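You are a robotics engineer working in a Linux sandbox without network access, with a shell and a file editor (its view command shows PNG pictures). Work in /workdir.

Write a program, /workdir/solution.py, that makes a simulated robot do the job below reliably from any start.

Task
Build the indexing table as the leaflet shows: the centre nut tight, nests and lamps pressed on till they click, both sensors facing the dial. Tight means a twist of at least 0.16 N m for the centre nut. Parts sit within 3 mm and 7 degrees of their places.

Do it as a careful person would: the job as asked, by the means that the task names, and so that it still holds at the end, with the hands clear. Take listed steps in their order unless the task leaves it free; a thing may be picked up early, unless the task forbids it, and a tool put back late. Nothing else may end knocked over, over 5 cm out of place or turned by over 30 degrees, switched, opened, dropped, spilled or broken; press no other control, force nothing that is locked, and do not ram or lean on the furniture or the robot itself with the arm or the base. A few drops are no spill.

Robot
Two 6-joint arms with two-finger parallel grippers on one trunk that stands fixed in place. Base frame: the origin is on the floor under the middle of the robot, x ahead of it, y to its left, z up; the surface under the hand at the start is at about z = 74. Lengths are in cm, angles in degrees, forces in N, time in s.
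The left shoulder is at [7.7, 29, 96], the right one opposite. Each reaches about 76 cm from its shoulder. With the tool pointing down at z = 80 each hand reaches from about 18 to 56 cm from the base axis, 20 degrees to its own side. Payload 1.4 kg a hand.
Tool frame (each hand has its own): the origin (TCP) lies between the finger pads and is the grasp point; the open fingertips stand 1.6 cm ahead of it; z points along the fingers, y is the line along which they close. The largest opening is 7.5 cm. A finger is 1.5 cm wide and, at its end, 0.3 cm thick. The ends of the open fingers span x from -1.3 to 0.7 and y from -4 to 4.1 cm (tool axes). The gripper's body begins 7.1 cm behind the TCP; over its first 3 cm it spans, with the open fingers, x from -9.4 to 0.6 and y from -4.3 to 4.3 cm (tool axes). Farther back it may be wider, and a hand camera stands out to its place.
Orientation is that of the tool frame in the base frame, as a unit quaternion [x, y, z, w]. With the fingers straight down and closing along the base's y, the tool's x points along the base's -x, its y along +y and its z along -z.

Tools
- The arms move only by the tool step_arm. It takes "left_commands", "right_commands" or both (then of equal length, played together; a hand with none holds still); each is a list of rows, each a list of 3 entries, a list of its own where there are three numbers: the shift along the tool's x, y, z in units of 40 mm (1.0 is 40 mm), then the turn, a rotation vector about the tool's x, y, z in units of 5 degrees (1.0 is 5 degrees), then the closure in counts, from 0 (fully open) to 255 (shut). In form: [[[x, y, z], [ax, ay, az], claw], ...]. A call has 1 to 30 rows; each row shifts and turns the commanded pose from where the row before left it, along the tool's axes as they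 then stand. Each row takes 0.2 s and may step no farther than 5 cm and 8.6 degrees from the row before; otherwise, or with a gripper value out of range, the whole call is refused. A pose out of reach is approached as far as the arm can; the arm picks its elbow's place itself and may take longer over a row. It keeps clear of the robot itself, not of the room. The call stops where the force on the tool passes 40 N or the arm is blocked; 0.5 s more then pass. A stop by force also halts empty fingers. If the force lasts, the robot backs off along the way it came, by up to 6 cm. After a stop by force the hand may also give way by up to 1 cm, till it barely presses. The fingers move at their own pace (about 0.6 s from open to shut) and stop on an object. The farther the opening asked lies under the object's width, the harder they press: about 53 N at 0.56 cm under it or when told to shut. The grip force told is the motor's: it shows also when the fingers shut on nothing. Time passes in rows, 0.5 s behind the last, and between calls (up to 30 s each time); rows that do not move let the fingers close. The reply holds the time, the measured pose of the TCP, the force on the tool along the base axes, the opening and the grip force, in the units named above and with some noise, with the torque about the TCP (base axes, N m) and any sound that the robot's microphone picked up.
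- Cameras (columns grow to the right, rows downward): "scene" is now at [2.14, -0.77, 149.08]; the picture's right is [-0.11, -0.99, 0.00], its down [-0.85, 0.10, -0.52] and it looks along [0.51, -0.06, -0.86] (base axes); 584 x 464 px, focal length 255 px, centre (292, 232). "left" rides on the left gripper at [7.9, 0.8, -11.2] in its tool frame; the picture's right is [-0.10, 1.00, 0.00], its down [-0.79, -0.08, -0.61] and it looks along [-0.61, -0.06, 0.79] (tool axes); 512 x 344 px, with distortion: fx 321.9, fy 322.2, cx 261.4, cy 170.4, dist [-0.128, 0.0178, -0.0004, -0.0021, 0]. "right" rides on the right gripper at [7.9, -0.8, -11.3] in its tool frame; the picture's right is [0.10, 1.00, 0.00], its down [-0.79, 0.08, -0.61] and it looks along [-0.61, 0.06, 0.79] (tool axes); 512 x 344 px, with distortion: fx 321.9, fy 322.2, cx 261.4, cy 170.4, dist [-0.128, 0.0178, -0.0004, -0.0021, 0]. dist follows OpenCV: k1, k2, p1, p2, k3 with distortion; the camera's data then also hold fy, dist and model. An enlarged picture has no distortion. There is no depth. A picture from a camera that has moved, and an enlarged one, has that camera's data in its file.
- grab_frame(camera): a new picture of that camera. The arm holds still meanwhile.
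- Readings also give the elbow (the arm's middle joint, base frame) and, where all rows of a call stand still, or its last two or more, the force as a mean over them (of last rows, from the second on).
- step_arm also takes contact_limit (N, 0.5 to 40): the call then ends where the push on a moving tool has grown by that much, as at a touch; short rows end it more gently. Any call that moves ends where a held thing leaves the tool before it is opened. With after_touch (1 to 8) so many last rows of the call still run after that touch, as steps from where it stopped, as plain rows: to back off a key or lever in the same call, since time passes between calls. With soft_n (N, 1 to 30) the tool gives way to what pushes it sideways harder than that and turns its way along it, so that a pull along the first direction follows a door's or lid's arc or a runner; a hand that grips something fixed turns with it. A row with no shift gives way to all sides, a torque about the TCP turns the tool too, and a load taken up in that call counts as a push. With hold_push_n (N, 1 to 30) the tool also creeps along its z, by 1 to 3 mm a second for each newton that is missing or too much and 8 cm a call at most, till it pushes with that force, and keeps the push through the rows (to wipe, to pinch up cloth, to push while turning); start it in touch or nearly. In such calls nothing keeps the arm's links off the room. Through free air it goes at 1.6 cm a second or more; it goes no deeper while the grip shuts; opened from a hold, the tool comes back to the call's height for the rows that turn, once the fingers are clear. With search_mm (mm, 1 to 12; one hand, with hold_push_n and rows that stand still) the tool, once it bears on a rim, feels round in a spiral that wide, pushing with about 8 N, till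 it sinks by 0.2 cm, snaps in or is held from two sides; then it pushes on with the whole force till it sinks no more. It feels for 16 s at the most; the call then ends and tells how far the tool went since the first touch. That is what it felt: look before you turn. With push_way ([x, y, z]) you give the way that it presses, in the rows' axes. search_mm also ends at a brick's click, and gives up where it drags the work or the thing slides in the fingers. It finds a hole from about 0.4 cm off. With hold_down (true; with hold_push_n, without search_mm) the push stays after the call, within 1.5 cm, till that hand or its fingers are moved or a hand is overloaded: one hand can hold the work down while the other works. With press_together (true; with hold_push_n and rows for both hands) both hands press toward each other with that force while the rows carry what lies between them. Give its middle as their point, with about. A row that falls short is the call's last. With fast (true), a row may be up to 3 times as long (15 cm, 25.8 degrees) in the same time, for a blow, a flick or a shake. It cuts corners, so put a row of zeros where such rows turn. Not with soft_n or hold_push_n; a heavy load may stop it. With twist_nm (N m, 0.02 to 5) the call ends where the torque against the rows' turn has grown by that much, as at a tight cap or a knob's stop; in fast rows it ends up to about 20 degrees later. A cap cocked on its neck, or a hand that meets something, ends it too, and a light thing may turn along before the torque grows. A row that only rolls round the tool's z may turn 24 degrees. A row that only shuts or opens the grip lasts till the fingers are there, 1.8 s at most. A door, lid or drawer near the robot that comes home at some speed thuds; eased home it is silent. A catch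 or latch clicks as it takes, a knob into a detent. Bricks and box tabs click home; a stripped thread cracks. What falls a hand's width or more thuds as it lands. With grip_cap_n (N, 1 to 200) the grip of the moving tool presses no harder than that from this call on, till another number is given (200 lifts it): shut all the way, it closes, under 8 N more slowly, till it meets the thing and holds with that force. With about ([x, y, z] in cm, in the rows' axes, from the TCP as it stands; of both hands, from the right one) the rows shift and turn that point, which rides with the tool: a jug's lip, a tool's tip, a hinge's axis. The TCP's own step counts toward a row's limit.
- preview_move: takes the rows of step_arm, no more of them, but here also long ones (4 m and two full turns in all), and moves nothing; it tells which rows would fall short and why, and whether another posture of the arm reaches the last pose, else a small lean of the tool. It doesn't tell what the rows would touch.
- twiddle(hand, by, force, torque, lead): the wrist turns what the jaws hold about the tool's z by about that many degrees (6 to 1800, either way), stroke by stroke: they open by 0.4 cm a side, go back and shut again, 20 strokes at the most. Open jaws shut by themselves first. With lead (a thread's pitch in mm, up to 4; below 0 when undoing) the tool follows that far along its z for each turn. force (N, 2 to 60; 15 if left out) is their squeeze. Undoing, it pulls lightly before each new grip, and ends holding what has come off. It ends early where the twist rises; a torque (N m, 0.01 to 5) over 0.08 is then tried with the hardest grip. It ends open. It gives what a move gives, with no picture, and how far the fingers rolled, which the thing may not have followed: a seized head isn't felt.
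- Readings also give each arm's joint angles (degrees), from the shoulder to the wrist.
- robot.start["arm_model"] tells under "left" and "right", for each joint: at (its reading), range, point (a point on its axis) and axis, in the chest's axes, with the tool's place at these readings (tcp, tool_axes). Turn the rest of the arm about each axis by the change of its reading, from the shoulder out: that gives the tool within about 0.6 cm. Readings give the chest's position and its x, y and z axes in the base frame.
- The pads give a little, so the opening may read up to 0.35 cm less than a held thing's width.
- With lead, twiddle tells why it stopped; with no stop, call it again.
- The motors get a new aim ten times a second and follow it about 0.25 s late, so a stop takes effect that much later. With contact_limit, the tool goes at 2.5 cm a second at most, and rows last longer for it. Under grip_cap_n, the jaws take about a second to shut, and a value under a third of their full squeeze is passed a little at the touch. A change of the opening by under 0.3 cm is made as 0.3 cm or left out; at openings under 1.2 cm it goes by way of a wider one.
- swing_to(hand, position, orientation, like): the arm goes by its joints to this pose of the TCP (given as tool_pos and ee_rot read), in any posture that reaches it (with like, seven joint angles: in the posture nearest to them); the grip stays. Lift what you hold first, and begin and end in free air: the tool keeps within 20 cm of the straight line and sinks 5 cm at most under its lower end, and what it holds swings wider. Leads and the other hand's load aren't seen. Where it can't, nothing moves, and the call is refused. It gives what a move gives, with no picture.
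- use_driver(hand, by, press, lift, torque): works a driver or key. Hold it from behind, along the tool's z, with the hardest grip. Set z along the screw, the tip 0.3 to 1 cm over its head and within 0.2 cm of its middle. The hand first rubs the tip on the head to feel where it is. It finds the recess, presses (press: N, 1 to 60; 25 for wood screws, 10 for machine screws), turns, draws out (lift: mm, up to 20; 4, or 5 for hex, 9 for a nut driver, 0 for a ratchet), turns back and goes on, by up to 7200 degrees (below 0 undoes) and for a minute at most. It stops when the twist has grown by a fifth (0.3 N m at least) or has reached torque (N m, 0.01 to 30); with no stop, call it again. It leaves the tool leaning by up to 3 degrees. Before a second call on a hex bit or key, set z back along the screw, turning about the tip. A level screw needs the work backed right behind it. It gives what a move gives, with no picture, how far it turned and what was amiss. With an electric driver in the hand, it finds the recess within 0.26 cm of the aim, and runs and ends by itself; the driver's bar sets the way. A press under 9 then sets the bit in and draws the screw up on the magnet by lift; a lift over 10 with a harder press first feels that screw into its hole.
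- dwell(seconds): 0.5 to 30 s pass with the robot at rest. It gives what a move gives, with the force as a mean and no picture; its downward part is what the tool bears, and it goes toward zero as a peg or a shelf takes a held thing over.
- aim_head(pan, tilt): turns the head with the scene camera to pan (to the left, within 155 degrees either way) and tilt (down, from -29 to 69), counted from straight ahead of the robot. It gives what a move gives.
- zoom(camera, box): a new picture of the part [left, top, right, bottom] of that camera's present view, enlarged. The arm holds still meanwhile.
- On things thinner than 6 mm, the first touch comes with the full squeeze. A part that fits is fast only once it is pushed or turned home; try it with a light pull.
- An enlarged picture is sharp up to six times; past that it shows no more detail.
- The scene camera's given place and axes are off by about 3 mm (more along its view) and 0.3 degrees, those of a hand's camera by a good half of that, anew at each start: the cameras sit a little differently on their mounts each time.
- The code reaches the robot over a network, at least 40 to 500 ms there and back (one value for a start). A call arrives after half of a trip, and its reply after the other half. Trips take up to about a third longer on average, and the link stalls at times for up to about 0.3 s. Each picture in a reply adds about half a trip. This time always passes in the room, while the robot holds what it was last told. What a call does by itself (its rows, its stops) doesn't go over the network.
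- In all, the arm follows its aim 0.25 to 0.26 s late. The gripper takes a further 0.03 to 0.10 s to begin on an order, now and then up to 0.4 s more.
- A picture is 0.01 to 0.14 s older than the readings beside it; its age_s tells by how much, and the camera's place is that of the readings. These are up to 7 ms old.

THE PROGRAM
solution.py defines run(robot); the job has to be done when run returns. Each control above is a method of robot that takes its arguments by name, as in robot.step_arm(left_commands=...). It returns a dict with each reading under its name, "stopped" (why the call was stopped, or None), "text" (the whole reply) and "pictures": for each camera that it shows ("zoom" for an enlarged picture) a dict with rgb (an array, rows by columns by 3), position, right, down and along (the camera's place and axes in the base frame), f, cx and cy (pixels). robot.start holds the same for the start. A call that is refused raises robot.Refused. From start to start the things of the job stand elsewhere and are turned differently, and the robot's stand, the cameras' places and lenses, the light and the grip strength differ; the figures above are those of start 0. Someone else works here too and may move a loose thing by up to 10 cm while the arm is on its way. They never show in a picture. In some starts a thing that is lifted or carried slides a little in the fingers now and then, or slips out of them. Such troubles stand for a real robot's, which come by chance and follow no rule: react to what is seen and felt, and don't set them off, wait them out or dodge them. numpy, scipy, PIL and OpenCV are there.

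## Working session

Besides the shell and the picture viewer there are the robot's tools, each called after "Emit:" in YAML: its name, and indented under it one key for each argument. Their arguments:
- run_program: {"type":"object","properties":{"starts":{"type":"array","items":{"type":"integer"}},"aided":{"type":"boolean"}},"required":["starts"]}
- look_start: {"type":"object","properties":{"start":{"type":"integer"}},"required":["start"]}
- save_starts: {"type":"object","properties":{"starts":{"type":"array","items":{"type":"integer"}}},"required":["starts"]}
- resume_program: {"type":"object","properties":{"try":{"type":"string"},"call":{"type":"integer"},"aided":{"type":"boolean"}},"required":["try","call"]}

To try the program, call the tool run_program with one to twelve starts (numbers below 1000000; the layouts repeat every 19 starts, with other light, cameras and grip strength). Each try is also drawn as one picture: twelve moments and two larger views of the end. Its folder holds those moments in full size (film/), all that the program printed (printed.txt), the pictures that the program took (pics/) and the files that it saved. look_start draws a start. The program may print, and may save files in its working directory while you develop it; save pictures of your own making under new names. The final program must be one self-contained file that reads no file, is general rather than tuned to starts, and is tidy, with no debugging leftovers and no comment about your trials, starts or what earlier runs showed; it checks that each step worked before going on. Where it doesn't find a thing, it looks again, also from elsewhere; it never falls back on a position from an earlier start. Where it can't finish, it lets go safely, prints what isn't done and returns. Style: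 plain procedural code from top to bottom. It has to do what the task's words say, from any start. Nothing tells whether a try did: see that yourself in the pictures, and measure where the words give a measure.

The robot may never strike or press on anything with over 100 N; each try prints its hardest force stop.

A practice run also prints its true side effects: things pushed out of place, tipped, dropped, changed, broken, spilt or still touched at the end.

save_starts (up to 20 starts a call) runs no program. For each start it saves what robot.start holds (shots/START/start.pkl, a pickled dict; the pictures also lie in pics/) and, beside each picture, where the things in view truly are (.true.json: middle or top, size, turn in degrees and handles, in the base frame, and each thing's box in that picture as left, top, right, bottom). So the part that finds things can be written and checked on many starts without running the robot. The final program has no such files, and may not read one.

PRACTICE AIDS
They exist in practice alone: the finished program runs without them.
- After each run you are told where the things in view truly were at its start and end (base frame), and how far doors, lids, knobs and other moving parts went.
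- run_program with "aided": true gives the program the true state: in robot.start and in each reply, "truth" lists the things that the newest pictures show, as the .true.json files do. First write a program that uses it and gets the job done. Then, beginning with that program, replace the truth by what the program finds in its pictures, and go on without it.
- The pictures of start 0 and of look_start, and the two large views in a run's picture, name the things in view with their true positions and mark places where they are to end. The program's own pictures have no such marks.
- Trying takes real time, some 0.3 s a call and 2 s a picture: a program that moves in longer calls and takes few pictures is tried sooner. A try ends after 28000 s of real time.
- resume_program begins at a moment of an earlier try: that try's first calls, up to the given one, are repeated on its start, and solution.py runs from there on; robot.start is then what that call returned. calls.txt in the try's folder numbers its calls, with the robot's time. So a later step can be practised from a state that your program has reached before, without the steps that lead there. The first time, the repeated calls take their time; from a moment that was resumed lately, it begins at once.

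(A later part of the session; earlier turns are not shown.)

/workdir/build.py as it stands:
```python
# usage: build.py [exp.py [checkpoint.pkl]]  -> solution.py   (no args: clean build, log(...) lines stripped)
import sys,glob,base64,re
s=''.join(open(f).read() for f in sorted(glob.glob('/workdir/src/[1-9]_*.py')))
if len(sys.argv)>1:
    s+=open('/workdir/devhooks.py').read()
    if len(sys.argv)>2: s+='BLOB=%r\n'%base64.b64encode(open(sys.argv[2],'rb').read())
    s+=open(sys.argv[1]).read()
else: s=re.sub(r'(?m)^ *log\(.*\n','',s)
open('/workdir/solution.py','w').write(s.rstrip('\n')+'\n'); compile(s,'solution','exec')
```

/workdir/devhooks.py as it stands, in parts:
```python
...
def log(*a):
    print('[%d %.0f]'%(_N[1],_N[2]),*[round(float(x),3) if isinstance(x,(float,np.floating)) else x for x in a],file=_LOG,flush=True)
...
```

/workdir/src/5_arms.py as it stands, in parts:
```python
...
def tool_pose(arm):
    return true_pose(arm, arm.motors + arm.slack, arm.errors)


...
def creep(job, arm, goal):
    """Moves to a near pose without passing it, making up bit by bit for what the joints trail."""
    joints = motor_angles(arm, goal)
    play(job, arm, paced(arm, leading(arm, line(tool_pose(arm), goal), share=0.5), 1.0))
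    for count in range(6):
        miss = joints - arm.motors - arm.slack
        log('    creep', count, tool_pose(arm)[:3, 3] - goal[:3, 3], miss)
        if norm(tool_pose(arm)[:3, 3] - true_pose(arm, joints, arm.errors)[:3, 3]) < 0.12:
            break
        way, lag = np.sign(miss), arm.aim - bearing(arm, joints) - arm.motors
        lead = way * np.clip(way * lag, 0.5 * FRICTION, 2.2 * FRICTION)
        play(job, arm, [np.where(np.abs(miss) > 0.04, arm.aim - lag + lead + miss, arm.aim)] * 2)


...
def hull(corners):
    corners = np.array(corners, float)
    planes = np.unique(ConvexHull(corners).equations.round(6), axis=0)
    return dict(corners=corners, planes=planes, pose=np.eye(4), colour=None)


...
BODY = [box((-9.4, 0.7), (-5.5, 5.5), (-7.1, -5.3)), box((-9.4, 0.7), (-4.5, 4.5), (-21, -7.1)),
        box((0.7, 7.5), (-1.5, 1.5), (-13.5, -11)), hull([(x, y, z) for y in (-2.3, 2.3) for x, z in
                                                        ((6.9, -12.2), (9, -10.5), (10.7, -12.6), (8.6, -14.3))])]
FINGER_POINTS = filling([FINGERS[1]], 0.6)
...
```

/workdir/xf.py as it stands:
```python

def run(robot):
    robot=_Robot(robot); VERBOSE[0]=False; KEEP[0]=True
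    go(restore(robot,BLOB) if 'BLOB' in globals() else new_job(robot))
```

```bash
cd /workdir && cat src/8_job.py
```

```text
# ---------------------------------------------------------------- looking round

def survey(job):
    """Finds the base plate, the leaflet and the loose parts with the head camera."""
    wide, close = bench_pictures(job)
    found = find_base(close)
    require(found["share"] > 0.25, "the base plate is not in sight")
    if job.base is None:
        job.base = flat(*found["pose"][:2, 3], PLATE_Z, yaw_of(found["pose"]))
    wide["pose"] = close["pose"] = job.base @ inv(found["pose"]) @ close["pose"]
    job.leaflet = find_leaflet(wide, job.base)["pose"]
    job.bench = find_bench(wide, job.base)
    wanted = [step.kind for step in job.steps.values() if step.part is None]
    log('  before', [(p.kind, p.pose[:2, 3]) for p in loose_parts(job)]); before = loose_parts(job)
    job.parts = [step.part for step in done_steps(job)]
    fixed = scenery(job) + placed(LEAFLET, job.leaflet)
    job.parts += [SimpleNamespace(kind=kind, pose=pose) for kind, pose in find_parts(close, wanted, job.bench, fixed)]
    log('SURVEY', len(job.parts), found["share"], 'new:', [(p.kind, p.pose[:2, 3]) for p in loose_parts(job) if before and not any(q.kind == p.kind and norm(q.pose[:2, 3] - p.pose[:2, 3]) < 1 for q in before)]); keep_survey(job, close)


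def calibrate_on_base(job, arm):
    """Looks at the base plate from several sides and fits the arm's errors."""
    middle = apply(job.base, (1.5, -2, 0))
    x, y, _ = middle - shoulder(arm.hand)
    for turn, tilt, distance in ((0, 0, 32), (-55, 5, 29), (-20, 25, 27), (20, 0, 25), (55, 15, 27)):
        R = tool_turn(np.degrees(np.arctan2(y, x)) + turn, tilt + np.arange(0, 30, 5))
        poses = frame(middle - R @ (distance * np.array([-0.42, 0, 0.9]) + arm.mount[:3, 3]), R)
        poses[:, 2, 3] = np.maximum(poses[:, 2, 3], PLATE_Z + 13)
        travel(job, arm, poses[(strain(arm, poses) + 0.1 * np.arange(len(poses))).argmin()])
        view = hand_view(job, arm)
        if not arm.sightings:
            on_plate = silhouette(view, BASE[:1], job.base) > 0
            arm.gain = arm.gain * 146 / np.median(view["rgb"][on_plate], 0)
            view = hand_view(job, arm)
        blockers = in_the_way(arm) + solids_of(job.parts)
        guesses = [job.base @ flat(yaw=yaw) for yaw in range(-8, 9, 2)]
        pose, _ = search(view, BASE, guesses, 4, blockers, pixels_per_cm=4)
        found = fit(view, BASE, pose, (2, 2, 2, 5, 5, 5), blockers, (14, 10, 7, 5, 3, 2))
        if found["share"] > 0.45:
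            note_sighting(job, arm, found)
            calibrate(job, arm)
    log('CAL', arm.hand, len(arm.sightings), arm.errors)
    require(len(arm.sightings) >= 3, "the hand's camera doesn't see the base plate")


def close_view(job, arm, kind, pose, spare):
    middle, size = extent(KINDS[kind].model)
    return hand_view(job, arm, apply(pose, middle), size + spare)


def look_at(job, arm, part, pose, radius):
    """Where the hand's camera sees a resting part, within radius of a pose."""
    kind = KINDS[part.kind]
    view = close_view(job, arm, part.kind, pose, radius)
    blockers = in_the_way(arm) + scenery(job, part)
    if len(visible_edges(view, kind.model, pose, blockers)[0]) < 25:
        return pose
    for slide, yaws, pixels_per_cm in ((radius, range(-42, 43, 6), 8), (0.25, range(-12, 13, 3), 14)):
        guesses = [pose @ flat(yaw=yaw) for yaw in (yaws if kind.turn else [0])]
        pose, score = search(view, kind.model, guesses, slide, blockers, pixels_per_cm, level=False)
        found = fit(view, kind.model, pose, (0.6, 0.6, 0.5, 0.3, 0.3, 5 if kind.turn else 0.01), blockers, (12, 8, 5, 3))
        pose = found["pose"]
    log('  look', part.kind, score, found["share"], pose[:3, 3] - part.pose[:3, 3], yaw_of(inv(part.pose) @ pose))
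    require(score + found["share"] > 1.05, "it isn't where it was")
    return pose


# ---------------------------------------------------------------- taking parts

def held_pose(arm):
    return tool_pose(arm) @ arm.hold


def holding_at(arm, place, height=0.0):
    """The tool's pose that has the held part so high over a place."""
    return raised(place, height) @ inv(arm.hold)


def squeezed(kind, hold):
    """The pose in the tool that the flat jaws give to a part: between them, and square to them."""
    heading = yaw_of(inv(hold) @ flat(yaw=90)) - 90
    if KINDS[kind].flats:
        heading = heading - wrapped(heading, 90)
    lean = np.degrees(np.arctan2(hold[0, 2], hold[2, 2]))
    return frame(hold[:3, 3] * [1, 0, 1], rot("y", lean) @ rot("z", -heading))


def pick_up(job, arm, part, grip):
    """Looks at a part from above, goes round it with the jaws, measures it there and grips it."""
    kind = KINDS[part.kind]
    arm.asked_gap = kind.width + JAW_PLAY
    travel(job, arm, raised(part.pose @ grip, max(HOVER, kind.height - kind.tips[0] + 1.8)))
    stay(job, arm)
    pose = look_at(job, arm, part, part.pose, 1.8)
    miss = step_to(part.pose, pose)
    require(norm(miss[:3]) < 2.2 and abs(miss[5]) < 12, "it has been moved")
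    move(job, arm, raised(pose @ grip, 1.5))
    pose = look_at(job, arm, part, pose, 0.6)
    creep(job, arm, raised(pose @ grip, 1.0))
    for _ in range(3):
        creep(job, arm, pose @ grip)
        pose = look_at(job, arm, part, pose, 0.6)
        miss = apply(tool_pose(arm), PAD) - apply(pose @ grip, PAD)
        log('  grip miss', miss, 'droop', arm.droop)
        if norm(miss[:2]) < 0.3 and abs(miss[2]) < 0.2:
            break
    require(norm(miss) < 0.7, "the jaws don't get round it")
    set_gap(job, arm, 0, grip_cap_n=200)
    require(abs(arm.gap - kind.width) < 0.6, "the jaws missed it")
    arm.load, arm.hold, part.pose = part, squeezed(part.kind, inv(tool_pose(arm)) @ pose), None


def check_hold(job, arm):
    """Sees that the part is still in the fingers, and measures it anew where it has slid."""
    kind, guess = KINDS[arm.load.kind], held_pose(arm)
    if arm.gap < kind.width - 0.8:
        arm.load = None
    require(arm.load is not None, "it slipped out of the fingers")
    view = close_view(job, arm, arm.load.kind, guess, 0.8)
    blockers = placed(fingers_at(arm.gap), tool_pose(arm))
    across = tool_pose(arm)[:3, 1]
    pivot = frame(apply(guess, extent(kind.model)[0]), np.c_[np.cross(across, guess[:3, 2]), across, guess[:3, 2]])
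    spin = 3 if kind.turn and not kind.flats else 0.1
    found = fit_about(view, kind.model, guess, pivot, (0.05, 0.05, 0.05, 0.2, 0.5, spin), blockers)
    start = guess
    if found["share"] < 0.7:
        guesses = [raised(pivot, -drop) @ frame(R=rot("y", lean) @ rot("z", yaw)) @ inv(pivot) @ guess
                   for drop in (0, 0.4, 0.8, 1.2) for lean in (0, -8, 8, -16, 16)
                   for yaw in ((0, -6, 6, -12, 12) if spin > 1 else (0,))]
        start, _ = search(view, kind.model, guesses, 0.4, blockers, 12, level=False)
        start = tool_pose(arm) @ squeezed(arm.load.kind, inv(tool_pose(arm)) @ start)
    loose = fit_about(view, kind.model, start, pivot, (0.5, 0.1, 0.5, 0.3, 5, spin), blockers, (14, 10, 6, 4, 3))
    log('  hold', found["step"], found["share"], 'loose', step_to(guess, loose["pose"]), loose["share"], 'SLID' if loose["share"] > found["share"] + 0.12 else '')
    if loose["share"] > found["share"] + 0.12:
        found = loose
    arm.hold = inv(tool_pose(arm)) @ found["pose"]


def let_go(job, arm):
    """Opens the jaws round a part that stands, and lifts them clear of it."""
    part, pose = arm.load, held_pose(arm)
    arm.load, part.pose = None, pose
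    play(job, arm, paced(arm, [arm.motors + arm.droop], 1.0))
    set_gap(job, arm, KINDS[part.kind].width + JAW_PLAY)
    move(job, arm, raised(tool_pose(arm), HOVER))


# ---------------------------------------------------------------- putting parts on

# Where to aim at each try: off by so much in x and y, and turned by so much.
TRIES = [(0, 0, 0), (0, 0, 0), (0, 0, 0), (0.14, 0, 1.5), (-0.07, 0.12, -1.5), (-0.07, -0.12, 0),
         (-0.22, 0, 3), (0.11, -0.19, -3), (0.11, 0.19, 0), (0, 0, 0), (0.3, 0, -5), (0, 0.3, 5), (-0.3, 0, 0), (0, -0.3, 0)]


def see_seat(job, arm, step):
    """A step's seat as this arm sees it now: by the base plate first, then by what it sits on."""
    view, shift = hand_view(job, arm), np.eye(4)
    built = placed(BASE, job.base) + solids_of(other.part for other in done_steps(job))
    found = fit_about(view, built, np.eye(4), job.base, (0.2, 0.2, 0.2, 0.3, 0.3, 0.3), in_the_way(arm))
    found["pose"] = found["pose"] @ job.base
    if found["share"] > 0.4:
        before = camera_pose(arm)
        note_sighting(job, arm, found)
        calibrate(job, arm)
        view["pose"] = camera_pose(arm)
        shift = view["pose"] @ inv(before) @ found["pose"] @ inv(job.base)
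    carrier = job.steps.get(step.on)
    while carrier and carrier.on and not KINDS[carrier.kind].turn:
        carrier = job.steps[carrier.on]
    if carrier is None or not KINDS[carrier.kind].turn:
        return shift @ seat_of(job, step)
    riders = [other.part for other in done_steps(job) if rides_on(job, other, carrier)]
    found = fit_about(view, solids_of(riders), shift, shift @ carrier.part.pose, (0.06, 0.06, 0.04, 0.15, 0.15, 2),
                      in_the_way(arm) + placed(scenery(job, *riders), shift))
    log('  carrier', carrier.name, found["step"], found["share"], found["count"], 'yaw', carrier.yaw + found["step"][5])
    if found["share"] < 0.4:
        return shift @ seat_of(job, step)
    seat = found["pose"] @ seat_of(job, step)
    carrier.yaw = np.clip(carrier.yaw + found["step"][5], -6, 6)
    restack(job)
    return seat


def height_over(arm, place):
    return held_pose(arm)[2, 3] - place[2, 3]


def sink(job, arm, place, bottom=0.0):
    """Lowers the held part toward a place, bit by bit while it goes; tells how high over it it stops."""
    while True:
        goal = max(height_over(arm, place) - 1.0, bottom)
        lower(job, arm, holding_at(arm, place, goal), 4)
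        log('  sink', goal, step_to(place, held_pose(arm)))
        if goal == bottom or height_over(arm, place) > goal + 0.45:
            return height_over(arm, place)


def holds_fast(job, arm):
    """Tries with a light pull whether the held part is fastened."""
    pose = held_pose(arm)
    lower(job, arm, holding_at(arm, pose, 0.4), -5)
    lifted = height_over(arm, pose)
    lower(job, arm, holding_at(arm, pose), 1)
    log('  pull', lifted)
    return lifted < 0.75


def click_home(job, arm):
    """Presses harder and harder until the part clicks, and eases off again."""
    joints = arm.motors
    clicked = any(press(job, arm, joints, push) for push in (18, 23, 28, 33, 38))
    log('  click', clicked, arm.hand, job.robot.last[arm.hand + '_wrist_force'])
    press(job, arm, joints, 0)
    return clicked or holds_fast(job, arm)


def stroke(job, arm, place, turns, drop, push, **options):
    """Turns the nut about its axis from the first turn to the second; tells how far it got."""
    poses = [holding_at(arm, place @ flat(yaw=turns[0] + share * (turns[1] - turns[0])), -share * drop)
             for share in np.linspace(0, 1, 40)[1:]]
    reply = play(job, arm, paced(arm, leading(arm, poses, push), 4.0), **options)
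    return -wrapped(yaw_of(inv(place @ flat(yaw=turns[0])) @ held_pose(arm)) + 90) + 90, reply


def screw_down(job, arm, step, place, turns):
    """Runs the nut down its thread, stroke by stroke under a light grip, and tightens it."""
    width, left, firm = KINDS[step.kind].width, THREAD_LENGTH, False
    drop = THREAD_PITCH * (turns[0] - turns[1]) / 360
    for count in range(70):
        start = raised(place, left) @ flat(yaw=turns[0])
        if count:
            set_gap(job, arm, width + JAW_PLAY)
            stroke(job, arm, raised(place, left), (yaw_of(inv(place) @ held_pose(arm)), turns[0]), 0, 0)
            settle(job, arm, holding_at(arm, start))
            set_gap(job, arm, 0, grip_cap_n=200 if firm else 25)
        turned = 0
        for turned in range(3, 46, 3) if firm else ():
            reply = play(job, arm, leading(arm, [holding_at(arm, start @ flat(yaw=-turned))] * 3))
            log('  tighten', turned, reply[arm.hand + "_torque"])
            if reply[arm.hand + "_torque"][2] > 0.45:
                press(job, arm, arm.motors, 0)
                return
        if firm:
            firm = False
        else:
            turned, reply = stroke(job, arm, raised(place, left), turns, drop, 0 if count else 3, twist_nm=0.28, grip_cap_n=25)
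            firm = bool(reply["stopped"]) or left < 0.03
            log('  stroke', turned, left, step_to(raised(place, left), held_pose(arm))[:3], reply[arm.hand + "_torque"], firm)
        left = max(0, left - THREAD_PITCH * turned / 360)
        if not count:
            require(holds_fast(job, arm), "the nut hasn't caught the thread")
    require(False, "the nut doesn't get tight")


def longest_stroke(job, arm, seat):
    """The two turns of the held nut between which the hand moves most freely."""
    turns = np.arange(0, 360, 10)
    costs = turn_costs(job, arm, seat, turns, 0)
    options = [(maximum_filter1d(costs, 2 * half + 1, mode="wrap") - 0.25 * half, half) for half in range(3, 8)]
    costs, half = min(options, key=lambda option: option[0].min())
    require(np.isfinite(costs.min()), "the hand can't turn the nut")
    return turns[costs.argmin()] + 10 * half, turns[costs.argmin()] - 10 * half


def best_turn(job, arm, place, rise):
    """The turn at which the held part is best set at a place."""
    turns = turns_of(arm.load.kind)
    costs = turn_costs(job, arm, place, turns, rise)
    log('  turn cost', costs.min())
    require(np.isfinite(costs.min()), "the hand can't set it there with this grip")
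    return turns[costs.argmin()]


def centre_dial(job, arm):
    """Turns the dial, by the part that the hand has just set on it, to the middle of its play."""
    dial = job.steps["dial"]
    turned = yaw_of(inv(job.base) @ dial.part.pose)
    log('  dial turned', turned)
    if abs(turned) > 1:
        settle(job, arm, job.base @ flat(yaw=-turned) @ inv(job.base) @ tool_pose(arm))
        dial.yaw -= turned / 2


def put_on(job, arm, step):
    """Carries the held part to its seat, feels it on, fastens it and sees that it sits."""
    seat = seat_of(job, step)
    turns = longest_stroke(job, arm, seat) if step.fasten == "screw" else [best_turn(job, arm, seat, step.rise)]
    turn, height = flat(yaw=turns[0]), step.rise
    travel(job, arm, holding_at(arm, seat @ turn, step.rise + 1.6))
    for count, (x, y, yaw) in enumerate(TRIES):
        if count % 3 == 0:
            settle(job, arm, holding_at(arm, seat @ turn, min(step.rise, height + 1) + 1.0), learning=0 if count else 0.3)
            check_hold(job, arm)
            seat = see_seat(job, arm, step)
        place = seat @ flat(x, y, 0, yaw) @ turn
        settle(job, arm, holding_at(arm, place, min(step.rise, height + 0.3) + 0.6))
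        log('  hover', count, step_to(seat @ turn, held_pose(arm)))
        height = sink(job, arm, place, step.rest)
        entered = height < step.rest + (0.1 if step.fasten == "screw" else 0.2) + 0.015 * count
        if entered and (step.fasten != "click" or click_home(job, arm)):
            break
    else:
        require(False, "it doesn't go on")
    log('  HOME', step.name, count, step_to(seat @ turn, held_pose(arm)))
    if step.fasten == "screw":
        screw_down(job, arm, step, seat, turns)
    if step.on and rides_on(job, job.steps[step.on], job.steps["dial"]):
        centre_dial(job, arm)
    part = arm.load
    let_go(job, arm)
    step.part = part
    restack(job)
    seat = see_seat(job, arm, step)
    kind, shift = KINDS[step.kind], seat @ inv(seat_of(job, step))
    found = fit(close_view(job, arm, step.kind, seat, 0.5), kind.model, seat, (0.1, 0.1, 0.3, 1, 1, 3 if kind.turn else 0.01),
                in_the_way(arm) + placed(scenery(job, part), shift))
    miss = step_to(seat, found["pose"])
    log('  SEATED', step.name, miss, found["share"], found["count"])
    step.yaw = miss[5]
    restack(job)


def put_down(job, arm, spot):
    """Sets the held part on the bench."""
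    part = arm.load
    place = spot @ flat(yaw=best_turn(job, arm, spot, 0))
    travel(job, arm, holding_at(arm, place, 1.5))
    check_hold(job, arm)
    require(sink(job, arm, place, -1.0) < 1.2, "something is in the way on the bench")
    let_go(job, arm)
    part.pose = flat(*part.pose[:2, 3], BENCH_Z, yaw_of(part.pose))


# ---------------------------------------------------------------- the job

def carry(job, plan, step=None):
    log('CARRY', plan.part.kind, '->', step.name if plan.spot is None else plan.spot[:2, 3], plan.arm.hand, 'tilt', -np.degrees(np.arcsin(plan.grip[2, 0])), 'cost', plan.cost, 'from', plan.part.pose[:2, 3])
    for arm in job.arms.values():
        if arm is not plan.arm:
            park(job, arm)
    pick_up(job, plan.arm, plan.part, plan.grip)
    if plan.spot is None:
        put_on(job, plan.arm, step)
    else:
        put_down(job, plan.arm, plan.spot)


def make_way(job, part, step):
    """A plan that clears away a neighbour which keeps the hands from a part."""
    others = [other for other in loose_parts(job) if other is not part and norm(other.pose[:2, 3] - part.pose[:2, 3]) < 25]
    others.sort(key=lambda other: norm(other.pose[:2, 3] - part.pose[:2, 3]))
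    for group in [[other] for other in others] + [others[:count] for count in range(2, len(others) + 1)]:
        if np.isfinite(plan_carry(job, part, step, scenery(job, part, *group)).cost):
            plan = min((plan_carry(job, other) for other in group), key=lambda plan: plan.cost)
            if np.isfinite(plan.cost):
                return plan
    return None


def shut_in(job, part):
    """How much more awkward a part will be to take once the steps before its own are done."""
    steps = list(job.steps.values())
    last = max(index for index, step in enumerate(steps) if step.kind == part.kind)
    built = [SimpleNamespace(kind=step.kind, pose=seat_of(job, step)) for step in steps[:last]]
    costs = []
    for parts in (built, [step.part for step in done_steps(job)]):
        grounds = grounds_of(job, placed(BASE, job.base) + solids_of(parts))
        costs.append(min((grip_costs(arm, part.kind, part.pose, grounds) + askew(part.kind, 30)).min() for arm in job.arms.values()))
    return np.isfinite(costs[1]) and costs[0] > costs[1] + 1.6


def next_plan(job, step):
    """What to carry next: a part that the table would shut in, else the step's own or what blocks it."""
    for part in loose_parts(job) if not done_steps(job) else ():
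        if shut_in(job, part):
            plan = plan_carry(job, part)
            plan = plan if np.isfinite(plan.cost) else make_way(job, part, None)
            if plan:
                return plan
    parts = loose_parts(job, step.kind)
    require(parts, "it is not in sight")
    plan = min((plan_carry(job, part, step) for part in parts), key=lambda plan: plan.cost)
    plan = plan if np.isfinite(plan.cost) else make_way(job, plan.part, step)
    require(plan, "no hand gets at it")
    return plan


def clear_hands(job):
    """After a setback: puts down what is held, and frees the fingers."""
    for arm in job.arms.values():
        spots = [] if arm.load is None else [flat(*spot) for spot in free_spots(job, arm.load)]
        spots.sort(key=lambda spot: turn_costs(job, arm, spot, turns_of(arm.load.kind), 0).min())
        for spot in spots:
            if arm.load is not None:
                with suppress(RuntimeError, job.robot.Refused):
                    move(job, arm, raised(tool_pose(arm), 1.0))
                    put_down(job, arm, spot)
        arm.load = None
        set_gap(job, arm, arm.asked_gap or arm.gap + JAW_PLAY)


def do_step(job, step):
    """Does a step; after a setback it looks round and begins anew."""
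    setbacks = 0
    for _ in range(16):
        try:
            if job.stale:
                clear_hands(job)
                survey(job)
                job.stale = False
            for arm in job.arms.values():
                if len(arm.sightings) < 3:
                    calibrate_on_base(job, arm)
                    park(job, arm)
            carry(job, next_plan(job, step), step)
        except (RuntimeError, job.robot.Refused) as trouble:
            print(f"{step.name}: {trouble}")
            log('TROUBLE', step.name, trouble); shot(job, 'trouble%d' % _N[1])
            job.stale, setbacks = True, setbacks + 1
        if step.part is not None or setbacks > 5:
            break
    return step.part is not None


def new_job(robot):
    job = SimpleNamespace(robot=robot, base=None, steps=leaflet_steps(), parts=[], stale=True,
                          arms={hand: new_arm(hand, robot.start) for hand in SIDES},
                          wide={hand: as_view(robot.start["pictures"][hand]) for hand in SIDES})
    take_readings(job, robot.aim_head(pan=0, tilt=58))
    for arm in job.arms.values():
        stay(job, arm)
    return job


def run(robot):
    job = new_job(robot)
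    for step in job.steps.values():
        if not do_step(job, step):
            break
    with suppress(RuntimeError, robot.Refused):
        clear_hands(job)
        for arm in job.arms.values():
            park(job, arm)
    undone = [step.name for step in job.steps.values() if step.part is None]
    print("Not done: " + ", ".join(undone) if undone else "The indexing table is built.")
```

Emit:
run_program:
  starts: [1]

```text
start 1: the program ran to its end; ended at 263 s after 188 calls; force stops 0; side effects: none; picture: runs/029_start1/film.png
truly, at the start (base frame, cm): short bush middle [33.7, 19.0, 74.6], turned 65.0 degrees; tall bush middle [31.0, 32.5, 74.9], turned -80.0 degrees; drive crank middle [58.7, -40.2, 75.4], turned 168.0 degrees; star wheel middle [42.2, 55.7, 75.8], turned -168.0 degrees; dial plate middle [46.7, 37.1, 75.1], turned 6.0 degrees; red workpiece middle [59.9, -8.3, 75.2], turned -43.0 degrees; yellow workpiece middle [44.8, -42.5, 75.2], turned -165.0 degrees; green workpiece middle [54.6, -29.3, 75.2], turned -19.0 degrees; blue workpiece middle [49.0, -28.8, 75.2], turned 141.0 degrees; sensor post middle [65.8, 44.6, 77.6], turned 156.0 degrees; light sensor middle [54.9, 55.9, 75.4], turned -158.0 degrees; sensor post middle [33.0, 38.6, 77.6], turned 26.0 degrees; light sensor middle [59.1, 30.2, 75.4], turned 45.0 degrees; centre nut middle [62.0, 23.3, 74.8], turned -141.0 degrees; dial nest middle [34.1, -7.8, 74.9], turned 73.0 degrees; dial nest middle [32.6, 3.4, 74.9], turned -5.0 degrees
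truly, at the end (base frame, cm): short bush middle [33.7, 19.0, 74.6], turned 65.0 degrees; tall bush middle [31.0, 32.5, 74.9], turned -80.0 degrees; drive crank middle [58.7, -40.2, 75.4], turned 168.0 degrees; star wheel middle [42.2, 55.7, 75.8], turned -168.0 degrees; dial plate middle [46.7, 37.1, 75.1], turned 6.0 degrees; red workpiece middle [59.9, -8.3, 75.2], turned -43.0 degrees; yellow workpiece middle [44.8, -42.5, 75.2], turned -165.0 degrees; green workpiece middle [54.6, -29.3, 75.2], turned -19.0 degrees; blue workpiece middle [49.0, -28.8, 75.2], turned 141.0 degrees; sensor post middle [65.8, 44.6, 77.6], turned 156.0 degrees; light sensor middle [54.9, 55.9, 75.4], turned -158.0 degrees; sensor post middle [33.0, 38.6, 77.6], turned 26.0 degrees; light sensor middle [59.1, 30.2, 75.4], turned 45.0 degrees; centre nut middle [62.0, 23.3, 74.8], turned -141.0 degrees; dial nest middle [34.1, -7.8, 74.9], turned 73.0 degrees; dial nest middle [32.6, 3.4, 74.9], turned -5.0 degrees
```

```bash
cd /workdir && ls runs/029_start1 && cut -c1-260 runs/029_start1/log.txt | grep -v "fit " | head -120
```

```text
calls.txt
f
film
film.png
log.txt
pics
printed.txt
s_t52.jpg
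s_t57.jpg
s_t63.jpg
solution.py
survey14.jpg
survey14.pkl
survey14.png
[14 10]   before []
[14 10] SURVEY 20 0.853 new: []
[25 37] CAL left 5 [ 0.5  -0.01  0.39  4.08  1.09 -1.35  1.29  0.35 -0.26  0.18  0.27  0.05 -0.02  0.14  0.13 -0.03  0.04  0.04]
[26 38] TILT 52 [ 48.79 -13.84  79.5 ] [0.]
[28 44]     creep 0 [ 0.13 -0.03  0.37] [-0.06  0.39 -0.08  0.21  0.04 -0.06]
[29 45]     creep 1 [ 0.04  0.03 -0.03] [-0.04 -0.01 -0.08  0.22  0.04  0.11]
[37 63]   low [(np.float64(1.98), -0.2), (np.float64(1.4), 0.2), (np.float64(1.17), -0.1), (np.float64(0.54), 0.6), (np.float64(0.09), 0.7), (np.float64(-0.17), 0.6), (np.float64(-0.2), 4.9), (np.float64(-0.23), 3.6)] fingers -1.113
[40 66] TILT 57 [ 48.79 -13.85  80.83] [0.]
[42 69]     creep 0 [0.12 0.04 0.45] [-0.14  0.53 -0.   -0.19 -0.15 -0.03]
[43 70]     creep 1 [ 0.03  0.11 -0.05] [-0.1   0.04 -0.08 -0.01 -0.02 -0.01]
[51 88]   low [(np.float64(1.86), 0.5), (np.float64(1.29), -0.4), (np.float64(0.9), 0.2), (np.float64(0.46), 0.0), (np.float64(-0.07), -1.2), (np.float64(-0.23), 1.9), (np.float64(-0.27), 4.3), (np.float64(-0.29), 4.3)] fingers 0.277
[54 91] TILT 63 [ 48.71 -13.73  82.41] [0.]
[56 94]     creep 0 [0.08 0.05 0.45] [-0.09  0.59 -0.18  0.01 -0.05 -0.07]
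[57 95]     creep 1 [-0.03  0.13 -0.31] [-0.09 -0.22 -0.14  0.08 -0.09  0.04]
[58 96]     creep 2 [-0.04  0.09 -0.22] [-0.05 -0.14 -0.08 -0.01 -0.07  0.04]
[59 97]     creep 3 [-0.09 -0.   -0.21] [ 0.1  -0.16 -0.04  0.05  0.14  0.  ]
[60 98]     creep 4 [-0.09  0.   -0.18] [ 0.1  -0.13 -0.09  0.11  0.14 -0.  ]
[61 99]     creep 5 [-0.06 -0.02 -0.13] [ 0.09 -0.11  0.02 -0.01  0.14 -0.05]
[69 118]   low [(np.float64(1.66), -0.3), (np.float64(1.32), -0.1), (np.float64(0.75), -1.3), (np.float64(0.32), 0.2), (np.float64(-0.16), 0.6), (np.float64(-0.29), 1.5), (np.float64(-0.31), 3.9), (np.float64(-0.36), 6.9)] fingers 2.113
[73 125] R 40 39.646
[75 127]     creep 0 [-0.14  0.01  0.05] [-0.06  0.09  0.05 -0.36 -0.03 -0.11]
[76 128]     creep 1 [0.02 0.04 0.  ] [-0.06  0.08 -0.06  0.18 -0.03 -0.08]
[77 129]     creep 0 [-0.05 -0.    0.2 ] [-0.02  0.62 -0.4   0.23 -0.03 -0.07]
[78 130]     creep 1 [-0.29 -0.05 -0.34] [-0.02 -0.25 -0.4  -0.01 -0.03 -0.07]
[79 132]     creep 2 [-0.08 -0.01 -0.09] [-0.02 -0.13  0.04 -0.14 -0.03 -0.07]
[82 136]     creep 0 [0.   0.15 0.25] [-0.24  0.33  0.17 -0.2  -0.11 -0.21]
[83 137]     creep 1 [-0.15  0.04 -0.13] [-0.13  0.07 -0.36  0.18 -0.11 -0.19]
[84 138]     creep 2 [-0.17  0.   -0.26] [-0.09 -0.22 -0.24  0.04 -0.11 -0.11]
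[85 139]     creep 3 [-0.05  0.08 -0.1 ] [-0.08 -0.13  0.02 -0.01  0.09 -0.11]
[86 140]     creep 0 [0.07 0.05 0.32] [-0.08  0.32  0.35 -0.34 -0.09 -0.11]
[87 141]     creep 1 [-0.02  0.02 -0.11] [-0.05 -0.   -0.2   0.28 -0.07 -0.1 ]
[90 145]     creep 0 [ 0.   -0.01  0.2 ] [ 0.02  0.15  0.32 -0.42 -0.03 -0.09]
[91 146]     creep 1 [ 0.02 -0.02 -0.12] [ 0.02  0.   -0.22  0.38 -0.03 -0.03]
[92 148]     creep 0 [0.14 0.01 0.08] [ 0.02 -0.2   0.58 -0.31 -0.03 -0.03]
[93 149]     creep 1 [-0.18 -0.05 -0.38] [ 0.01 -0.15 -0.63  0.53 -0.03 -0.05]
[94 150]     creep 2 [-0.23 -0.03 -0.17] [-0.03 -0.09 -0.22 -0.15 -0.03 -0.05]
[95 151]     creep 3 [-0.02  0.01 -0.11] [-0.03 -0.07 -0.09  0.17 -0.03 -0.05]
[97 154] R 55 45.441
[99 157]     creep 0 [-0.2   0.01 -0.  ] [-0.08  0.17 -0.13 -0.34 -0.1   0.02]
[100 158]     creep 1 [0.14 0.13 0.11] [-0.08  0.05  0.09  0.34  0.1   0.05]
[101 159]     creep 2 [-0.11  0.04 -0.11] [-0.04 -0.03 -0.05 -0.13  0.06 -0.01]
[102 160]     creep 0 [0.06 0.04 0.26] [-0.04  0.12  0.43 -0.36 -0.04 -0.01]
[103 161]     creep 1 [-0.04  0.02 -0.09] [-0.04  0.07 -0.27  0.27 -0.04 -0.01]
[106 165]     creep 0 [-0.06  0.03 -0.34] [-0.05 -0.18 -0.34  0.39 -0.04 -0.  ]
[107 166]     creep 1 [-0.21 -0.   -0.36] [-0.05 -0.14 -0.34  0.01 -0.04 -0.  ]
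[108 167]     creep 2 [-0.09  0.03 -0.08] [-0.05  0.03 -0.13 -0.01  0.02 -0.  ]
[109 169]     creep 0 [-0.06  0.04  0.13] [-0.05  0.36 -0.33  0.19  0.02 -0.  ]
[110 170]     creep 1 [-0.05  0.04  0.13] [-0.05  0.35 -0.32  0.2   0.02 -0.  ]
[111 171]     creep 2 [-0.2   0.01 -0.2 ] [-0.05  0.04 -0.37  0.02  0.02 -0.  ]
[112 172]     creep 3 [ 0.1   0.06 -0.24] [-0.05 -0.41  0.26  0.18 -0.06 -0.18]
[113 173]     creep 4 [-0.46 -0.06 -0.78] [-0.04 -0.37 -0.74 -0.02 -0.06 -0.18]
[114 174]     creep 5 [-0.33 -0.03 -0.24] [-0.04 -0.08 -0.07 -0.66 -0.06 -0.16]
[118 179]     creep 0 [0.18 0.04 0.33] [-0.06  0.    0.72 -0.34 -0.16  0.05]
[119 180]     creep 1 [-0.05  0.07 -0.15] [-0.06 -0.09 -0.07  0.07  0.04 -0.16]
[120 181]     creep 2 [-0.04  0.08 -0.09] [-0.06 -0.03 -0.08  0.1   0.04 -0.16]
[121 183]     creep 0 [-0.11  0.05 -0.01] [-0.06  0.28 -0.46  0.26  0.03 -0.16]
[123 186] R 66 48.709
[125 188]     creep 0 [-0.01  0.03 -0.29] [-0.01 -0.59  0.78 -0.61  0.06  0.  ]
[126 189]     creep 1 [-0.07 -0.09 -0.42] [-0.01 -0.28 -0.17  0.1  -0.3  -0.06]
[127 190]     creep 2 [-0.05 -0.08 -0.09] [-0.01  0.1  -0.3   0.16 -0.29 -0.06]
[128 192]     creep 0 [-0.04  0.01  0.2 ] [-0.06  0.39 -0.33  0.14 -0.2  -0.06]
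[129 193]     creep 1 [-0.08  0.08 -0.05] [-0.06  0.07 -0.12 -0.03  0.08 -0.01]
[132 197]     creep 0 [-0.07  0.    0.23] [-0.06  0.42 -0.27 -0.04 -0.22 -0.15]
[133 198]     creep 1 [-0.    0.02  0.23] [-0.06  0.34 -0.19  0.11 -0.22 -0.15]
[134 199]     creep 2 [-0.1   0.08  0.04] [-0.05  0.24 -0.28  0.02  0.1  -0.1 ]
[135 200]     creep 3 [ 0.03 -0.02 -0.07] [ 0.03 -0.12  0.11  0.04  0.1   0.21]
[136 201]     creep 0 [-0.14 -0.08 -0.18] [ 0.03 -0.   -0.08 -0.33 -0.08 -0.13]
[137 202]     creep 1 [ 0.02 -0.03  0.05] [ 0.03  0.07 -0.01  0.05 -0.03 -0.13]
[140 206]     creep 0 [-0.12  0.08 -0.11] [-0.12  0.18 -0.49  0.26 -0.11 -0.02]
[141 208]     creep 1 [0.08 0.12 0.23] [-0.11  0.15  0.08  0.17 -0.08 -0.02]
[142 209]     creep 2 [-0.35 -0.11 -0.77] [ 0.05 -0.1  -1.02  0.24  0.07 -0.02]
[143 210]     creep 3 [-0.15 -0.16 -0.19] [ 0.05  0.09 -0.31 -0.15 -0.23 -0.02]
[144 211]     creep 4 [-0.08 -0.07 -0.17] [ 0.03  0.09 -0.43  0.24 -0.09 -0.02]
[145 212]     creep 5 [ 0.04  0.03 -0.04] [-0.04  0.08 -0.34  0.55 -0.1  -0.1 ]
[146 213]     creep 0 [-0.01  0.02  0.13] [-0.04  0.38 -0.55  0.53 -0.1  -0.1 ]
[147 214]     creep 1 [-0.11  0.08 -0.1 ] [-0.04  0.13 -0.36  0.16  0.19 -0.02]
[148 216]     creep 2 [-0.11  0.02 -0.07] [-0.04  0.13 -0.26  0.01 -0.03 -0.02]
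[150 218] R 70 49.412
[152 221]     creep 0 [-0.23 -0.13 -0.87] [ 0.01 -0.57 -0.09 -0.38 -0.23  0.03]
[153 222]     creep 1 [ 0.01 -0.08 -0.05] [-0.    0.31 -0.9   0.93 -0.27  0.03]
[154 223]     creep 0 [ 0.05 -0.07  0.27] [-0.    0.31 -0.15  0.17 -0.27  0.03]
[155 224]     creep 1 [0.05 0.02 0.17] [-0.    0.12  0.05  0.07  0.01 -0.02]
[156 226]     creep 2 [-0.08  0.   -0.23] [-0.   -0.27  0.37 -0.52  0.01 -0.1 ]
[157 227]     creep 3 [ 0.    0.07 -0.29] [-0.   -0.39  0.27 -0.02  0.19 -0.05]
[158 228]     creep 4 [-0.23  0.02 -0.78] [-0.   -0.2  -0.94  0.58  0.19 -0.05]
[159 229]     creep 5 [-0.25  0.01 -0.61] [-0.    0.02 -1.02  0.47  0.19 -0.03]
[163 234]     creep 0 [-0.    0.09  0.17] [-0.07  0.3  -0.32  0.3  -0.02 -0.12]
[164 235]     creep 1 [-0.07  0.06 -0.15] [-0.07  0.18 -0.64  0.48 -0.02  0.12]
[165 236]     creep 2 [-0.14  0.02 -0.13] [-0.07  0.35 -0.82  0.31 -0.1   0.12]
[166 237]     creep 3 [-0.16  0.03 -0.16] [-0.05  0.27 -0.64  0.1   0.01  0.12]
[167 238]     creep 4 [-0.14  0.01 -0.18] [-0.02  0.18 -0.54  0.09  0.01  0.  ]
[168 240]     creep 5 [-0.13 -0.07 -0.28] [ 0.04  0.1  -0.52  0.08  0.01  0.  ]
[170 242]     creep 0 [-0.18 -0.08 -0.5 ] [ 0.04 -0.11 -0.46  0.    0.01 -0.04]
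[171 244]     creep 1 [ 0.02 -0.02 -0.1 ] [ 0.02  0.07 -0.47  0.62 -0.02 -0.04]
[174 247]     creep 0 [-0.09  0.03  0.29] [-0.08  0.66 -0.71  0.23 -0.18 -0.08]
[175 248]     creep 1 [-0.09  0.02  0.23] [-0.07  0.68 -0.87  0.35 -0.17 -0.08]
[176 250]     creep 2 [-0.18 -0.04 -0.75] [-0.02 -0.47 -0.18 -0.15 -0.04  0.2 ]
[177 251]     creep 3 [ 0.03 -0.03 -0.25] [ 0.05 -0.08 -0.43  0.62  0.13  0.16]
[178 252]     creep 4 [-0.14 -0.1  -0.34] [ 0.05  0.5  -1.66  1.1  -0.08 -0.19]
[179 253]     creep 5 [-0.25 -0.08 -0.25] [ 0.05  0.54 -1.26  0.28  0.09 -0.19]
[181 255]     creep 0 [0.1  0.02 0.62] [ 0.    0.56 -0.07  0.15 -0.03 -0.06]
[182 256]     creep 1 [-0.25 -0.07 -0.55] [ 0.    0.38 -1.68  0.91 -0.03  0.07]
[183 257]     creep 2 [-0.24 -0.06 -0.56] [ 0.    0.38 -1.71  0.98 -0.03  0.08]
[184 258]     creep 3 [-0.17 -0.05 -0.58] [ 0.   -0.13 -0.65  0.26 -0.03  0.08]
[185 260]     creep 4 [-0.16 -0.04 -0.26] [ 0.    0.05 -0.31 -0.18 -0.04 -0.03]
[186 261]     creep 5 [-0.   -0.01  0.12] [ 0.    0.19 -0.1   0.02 -0.05 -0.03]
```

```bash
cd /workdir && python3 - <<'E'
s=open('src/5_arms.py').read()
s=s.replace("""hull([(x, y, z) for y in (-2.3, 2.3) for x, z in
                                                        ((6.9, -12.2), (9, -10.5), (10.7, -12.6), (8.6, -14.3))])]""","""hull([(x, y, z) for y in (-2.1, 2.1) for x, z in
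                                                        ((7.05, -12.2), (9, -10.65), (10.55, -12.6), (8.6, -14.15))])]""")
s=s.replace("        log('    creep', count, tool_pose(arm)[:3, 3] - goal[:3, 3], miss)\n","")
open('src/5_arms.py','w').write(s)
E
python3 build.py xf.py
```

```text
(no output)
```

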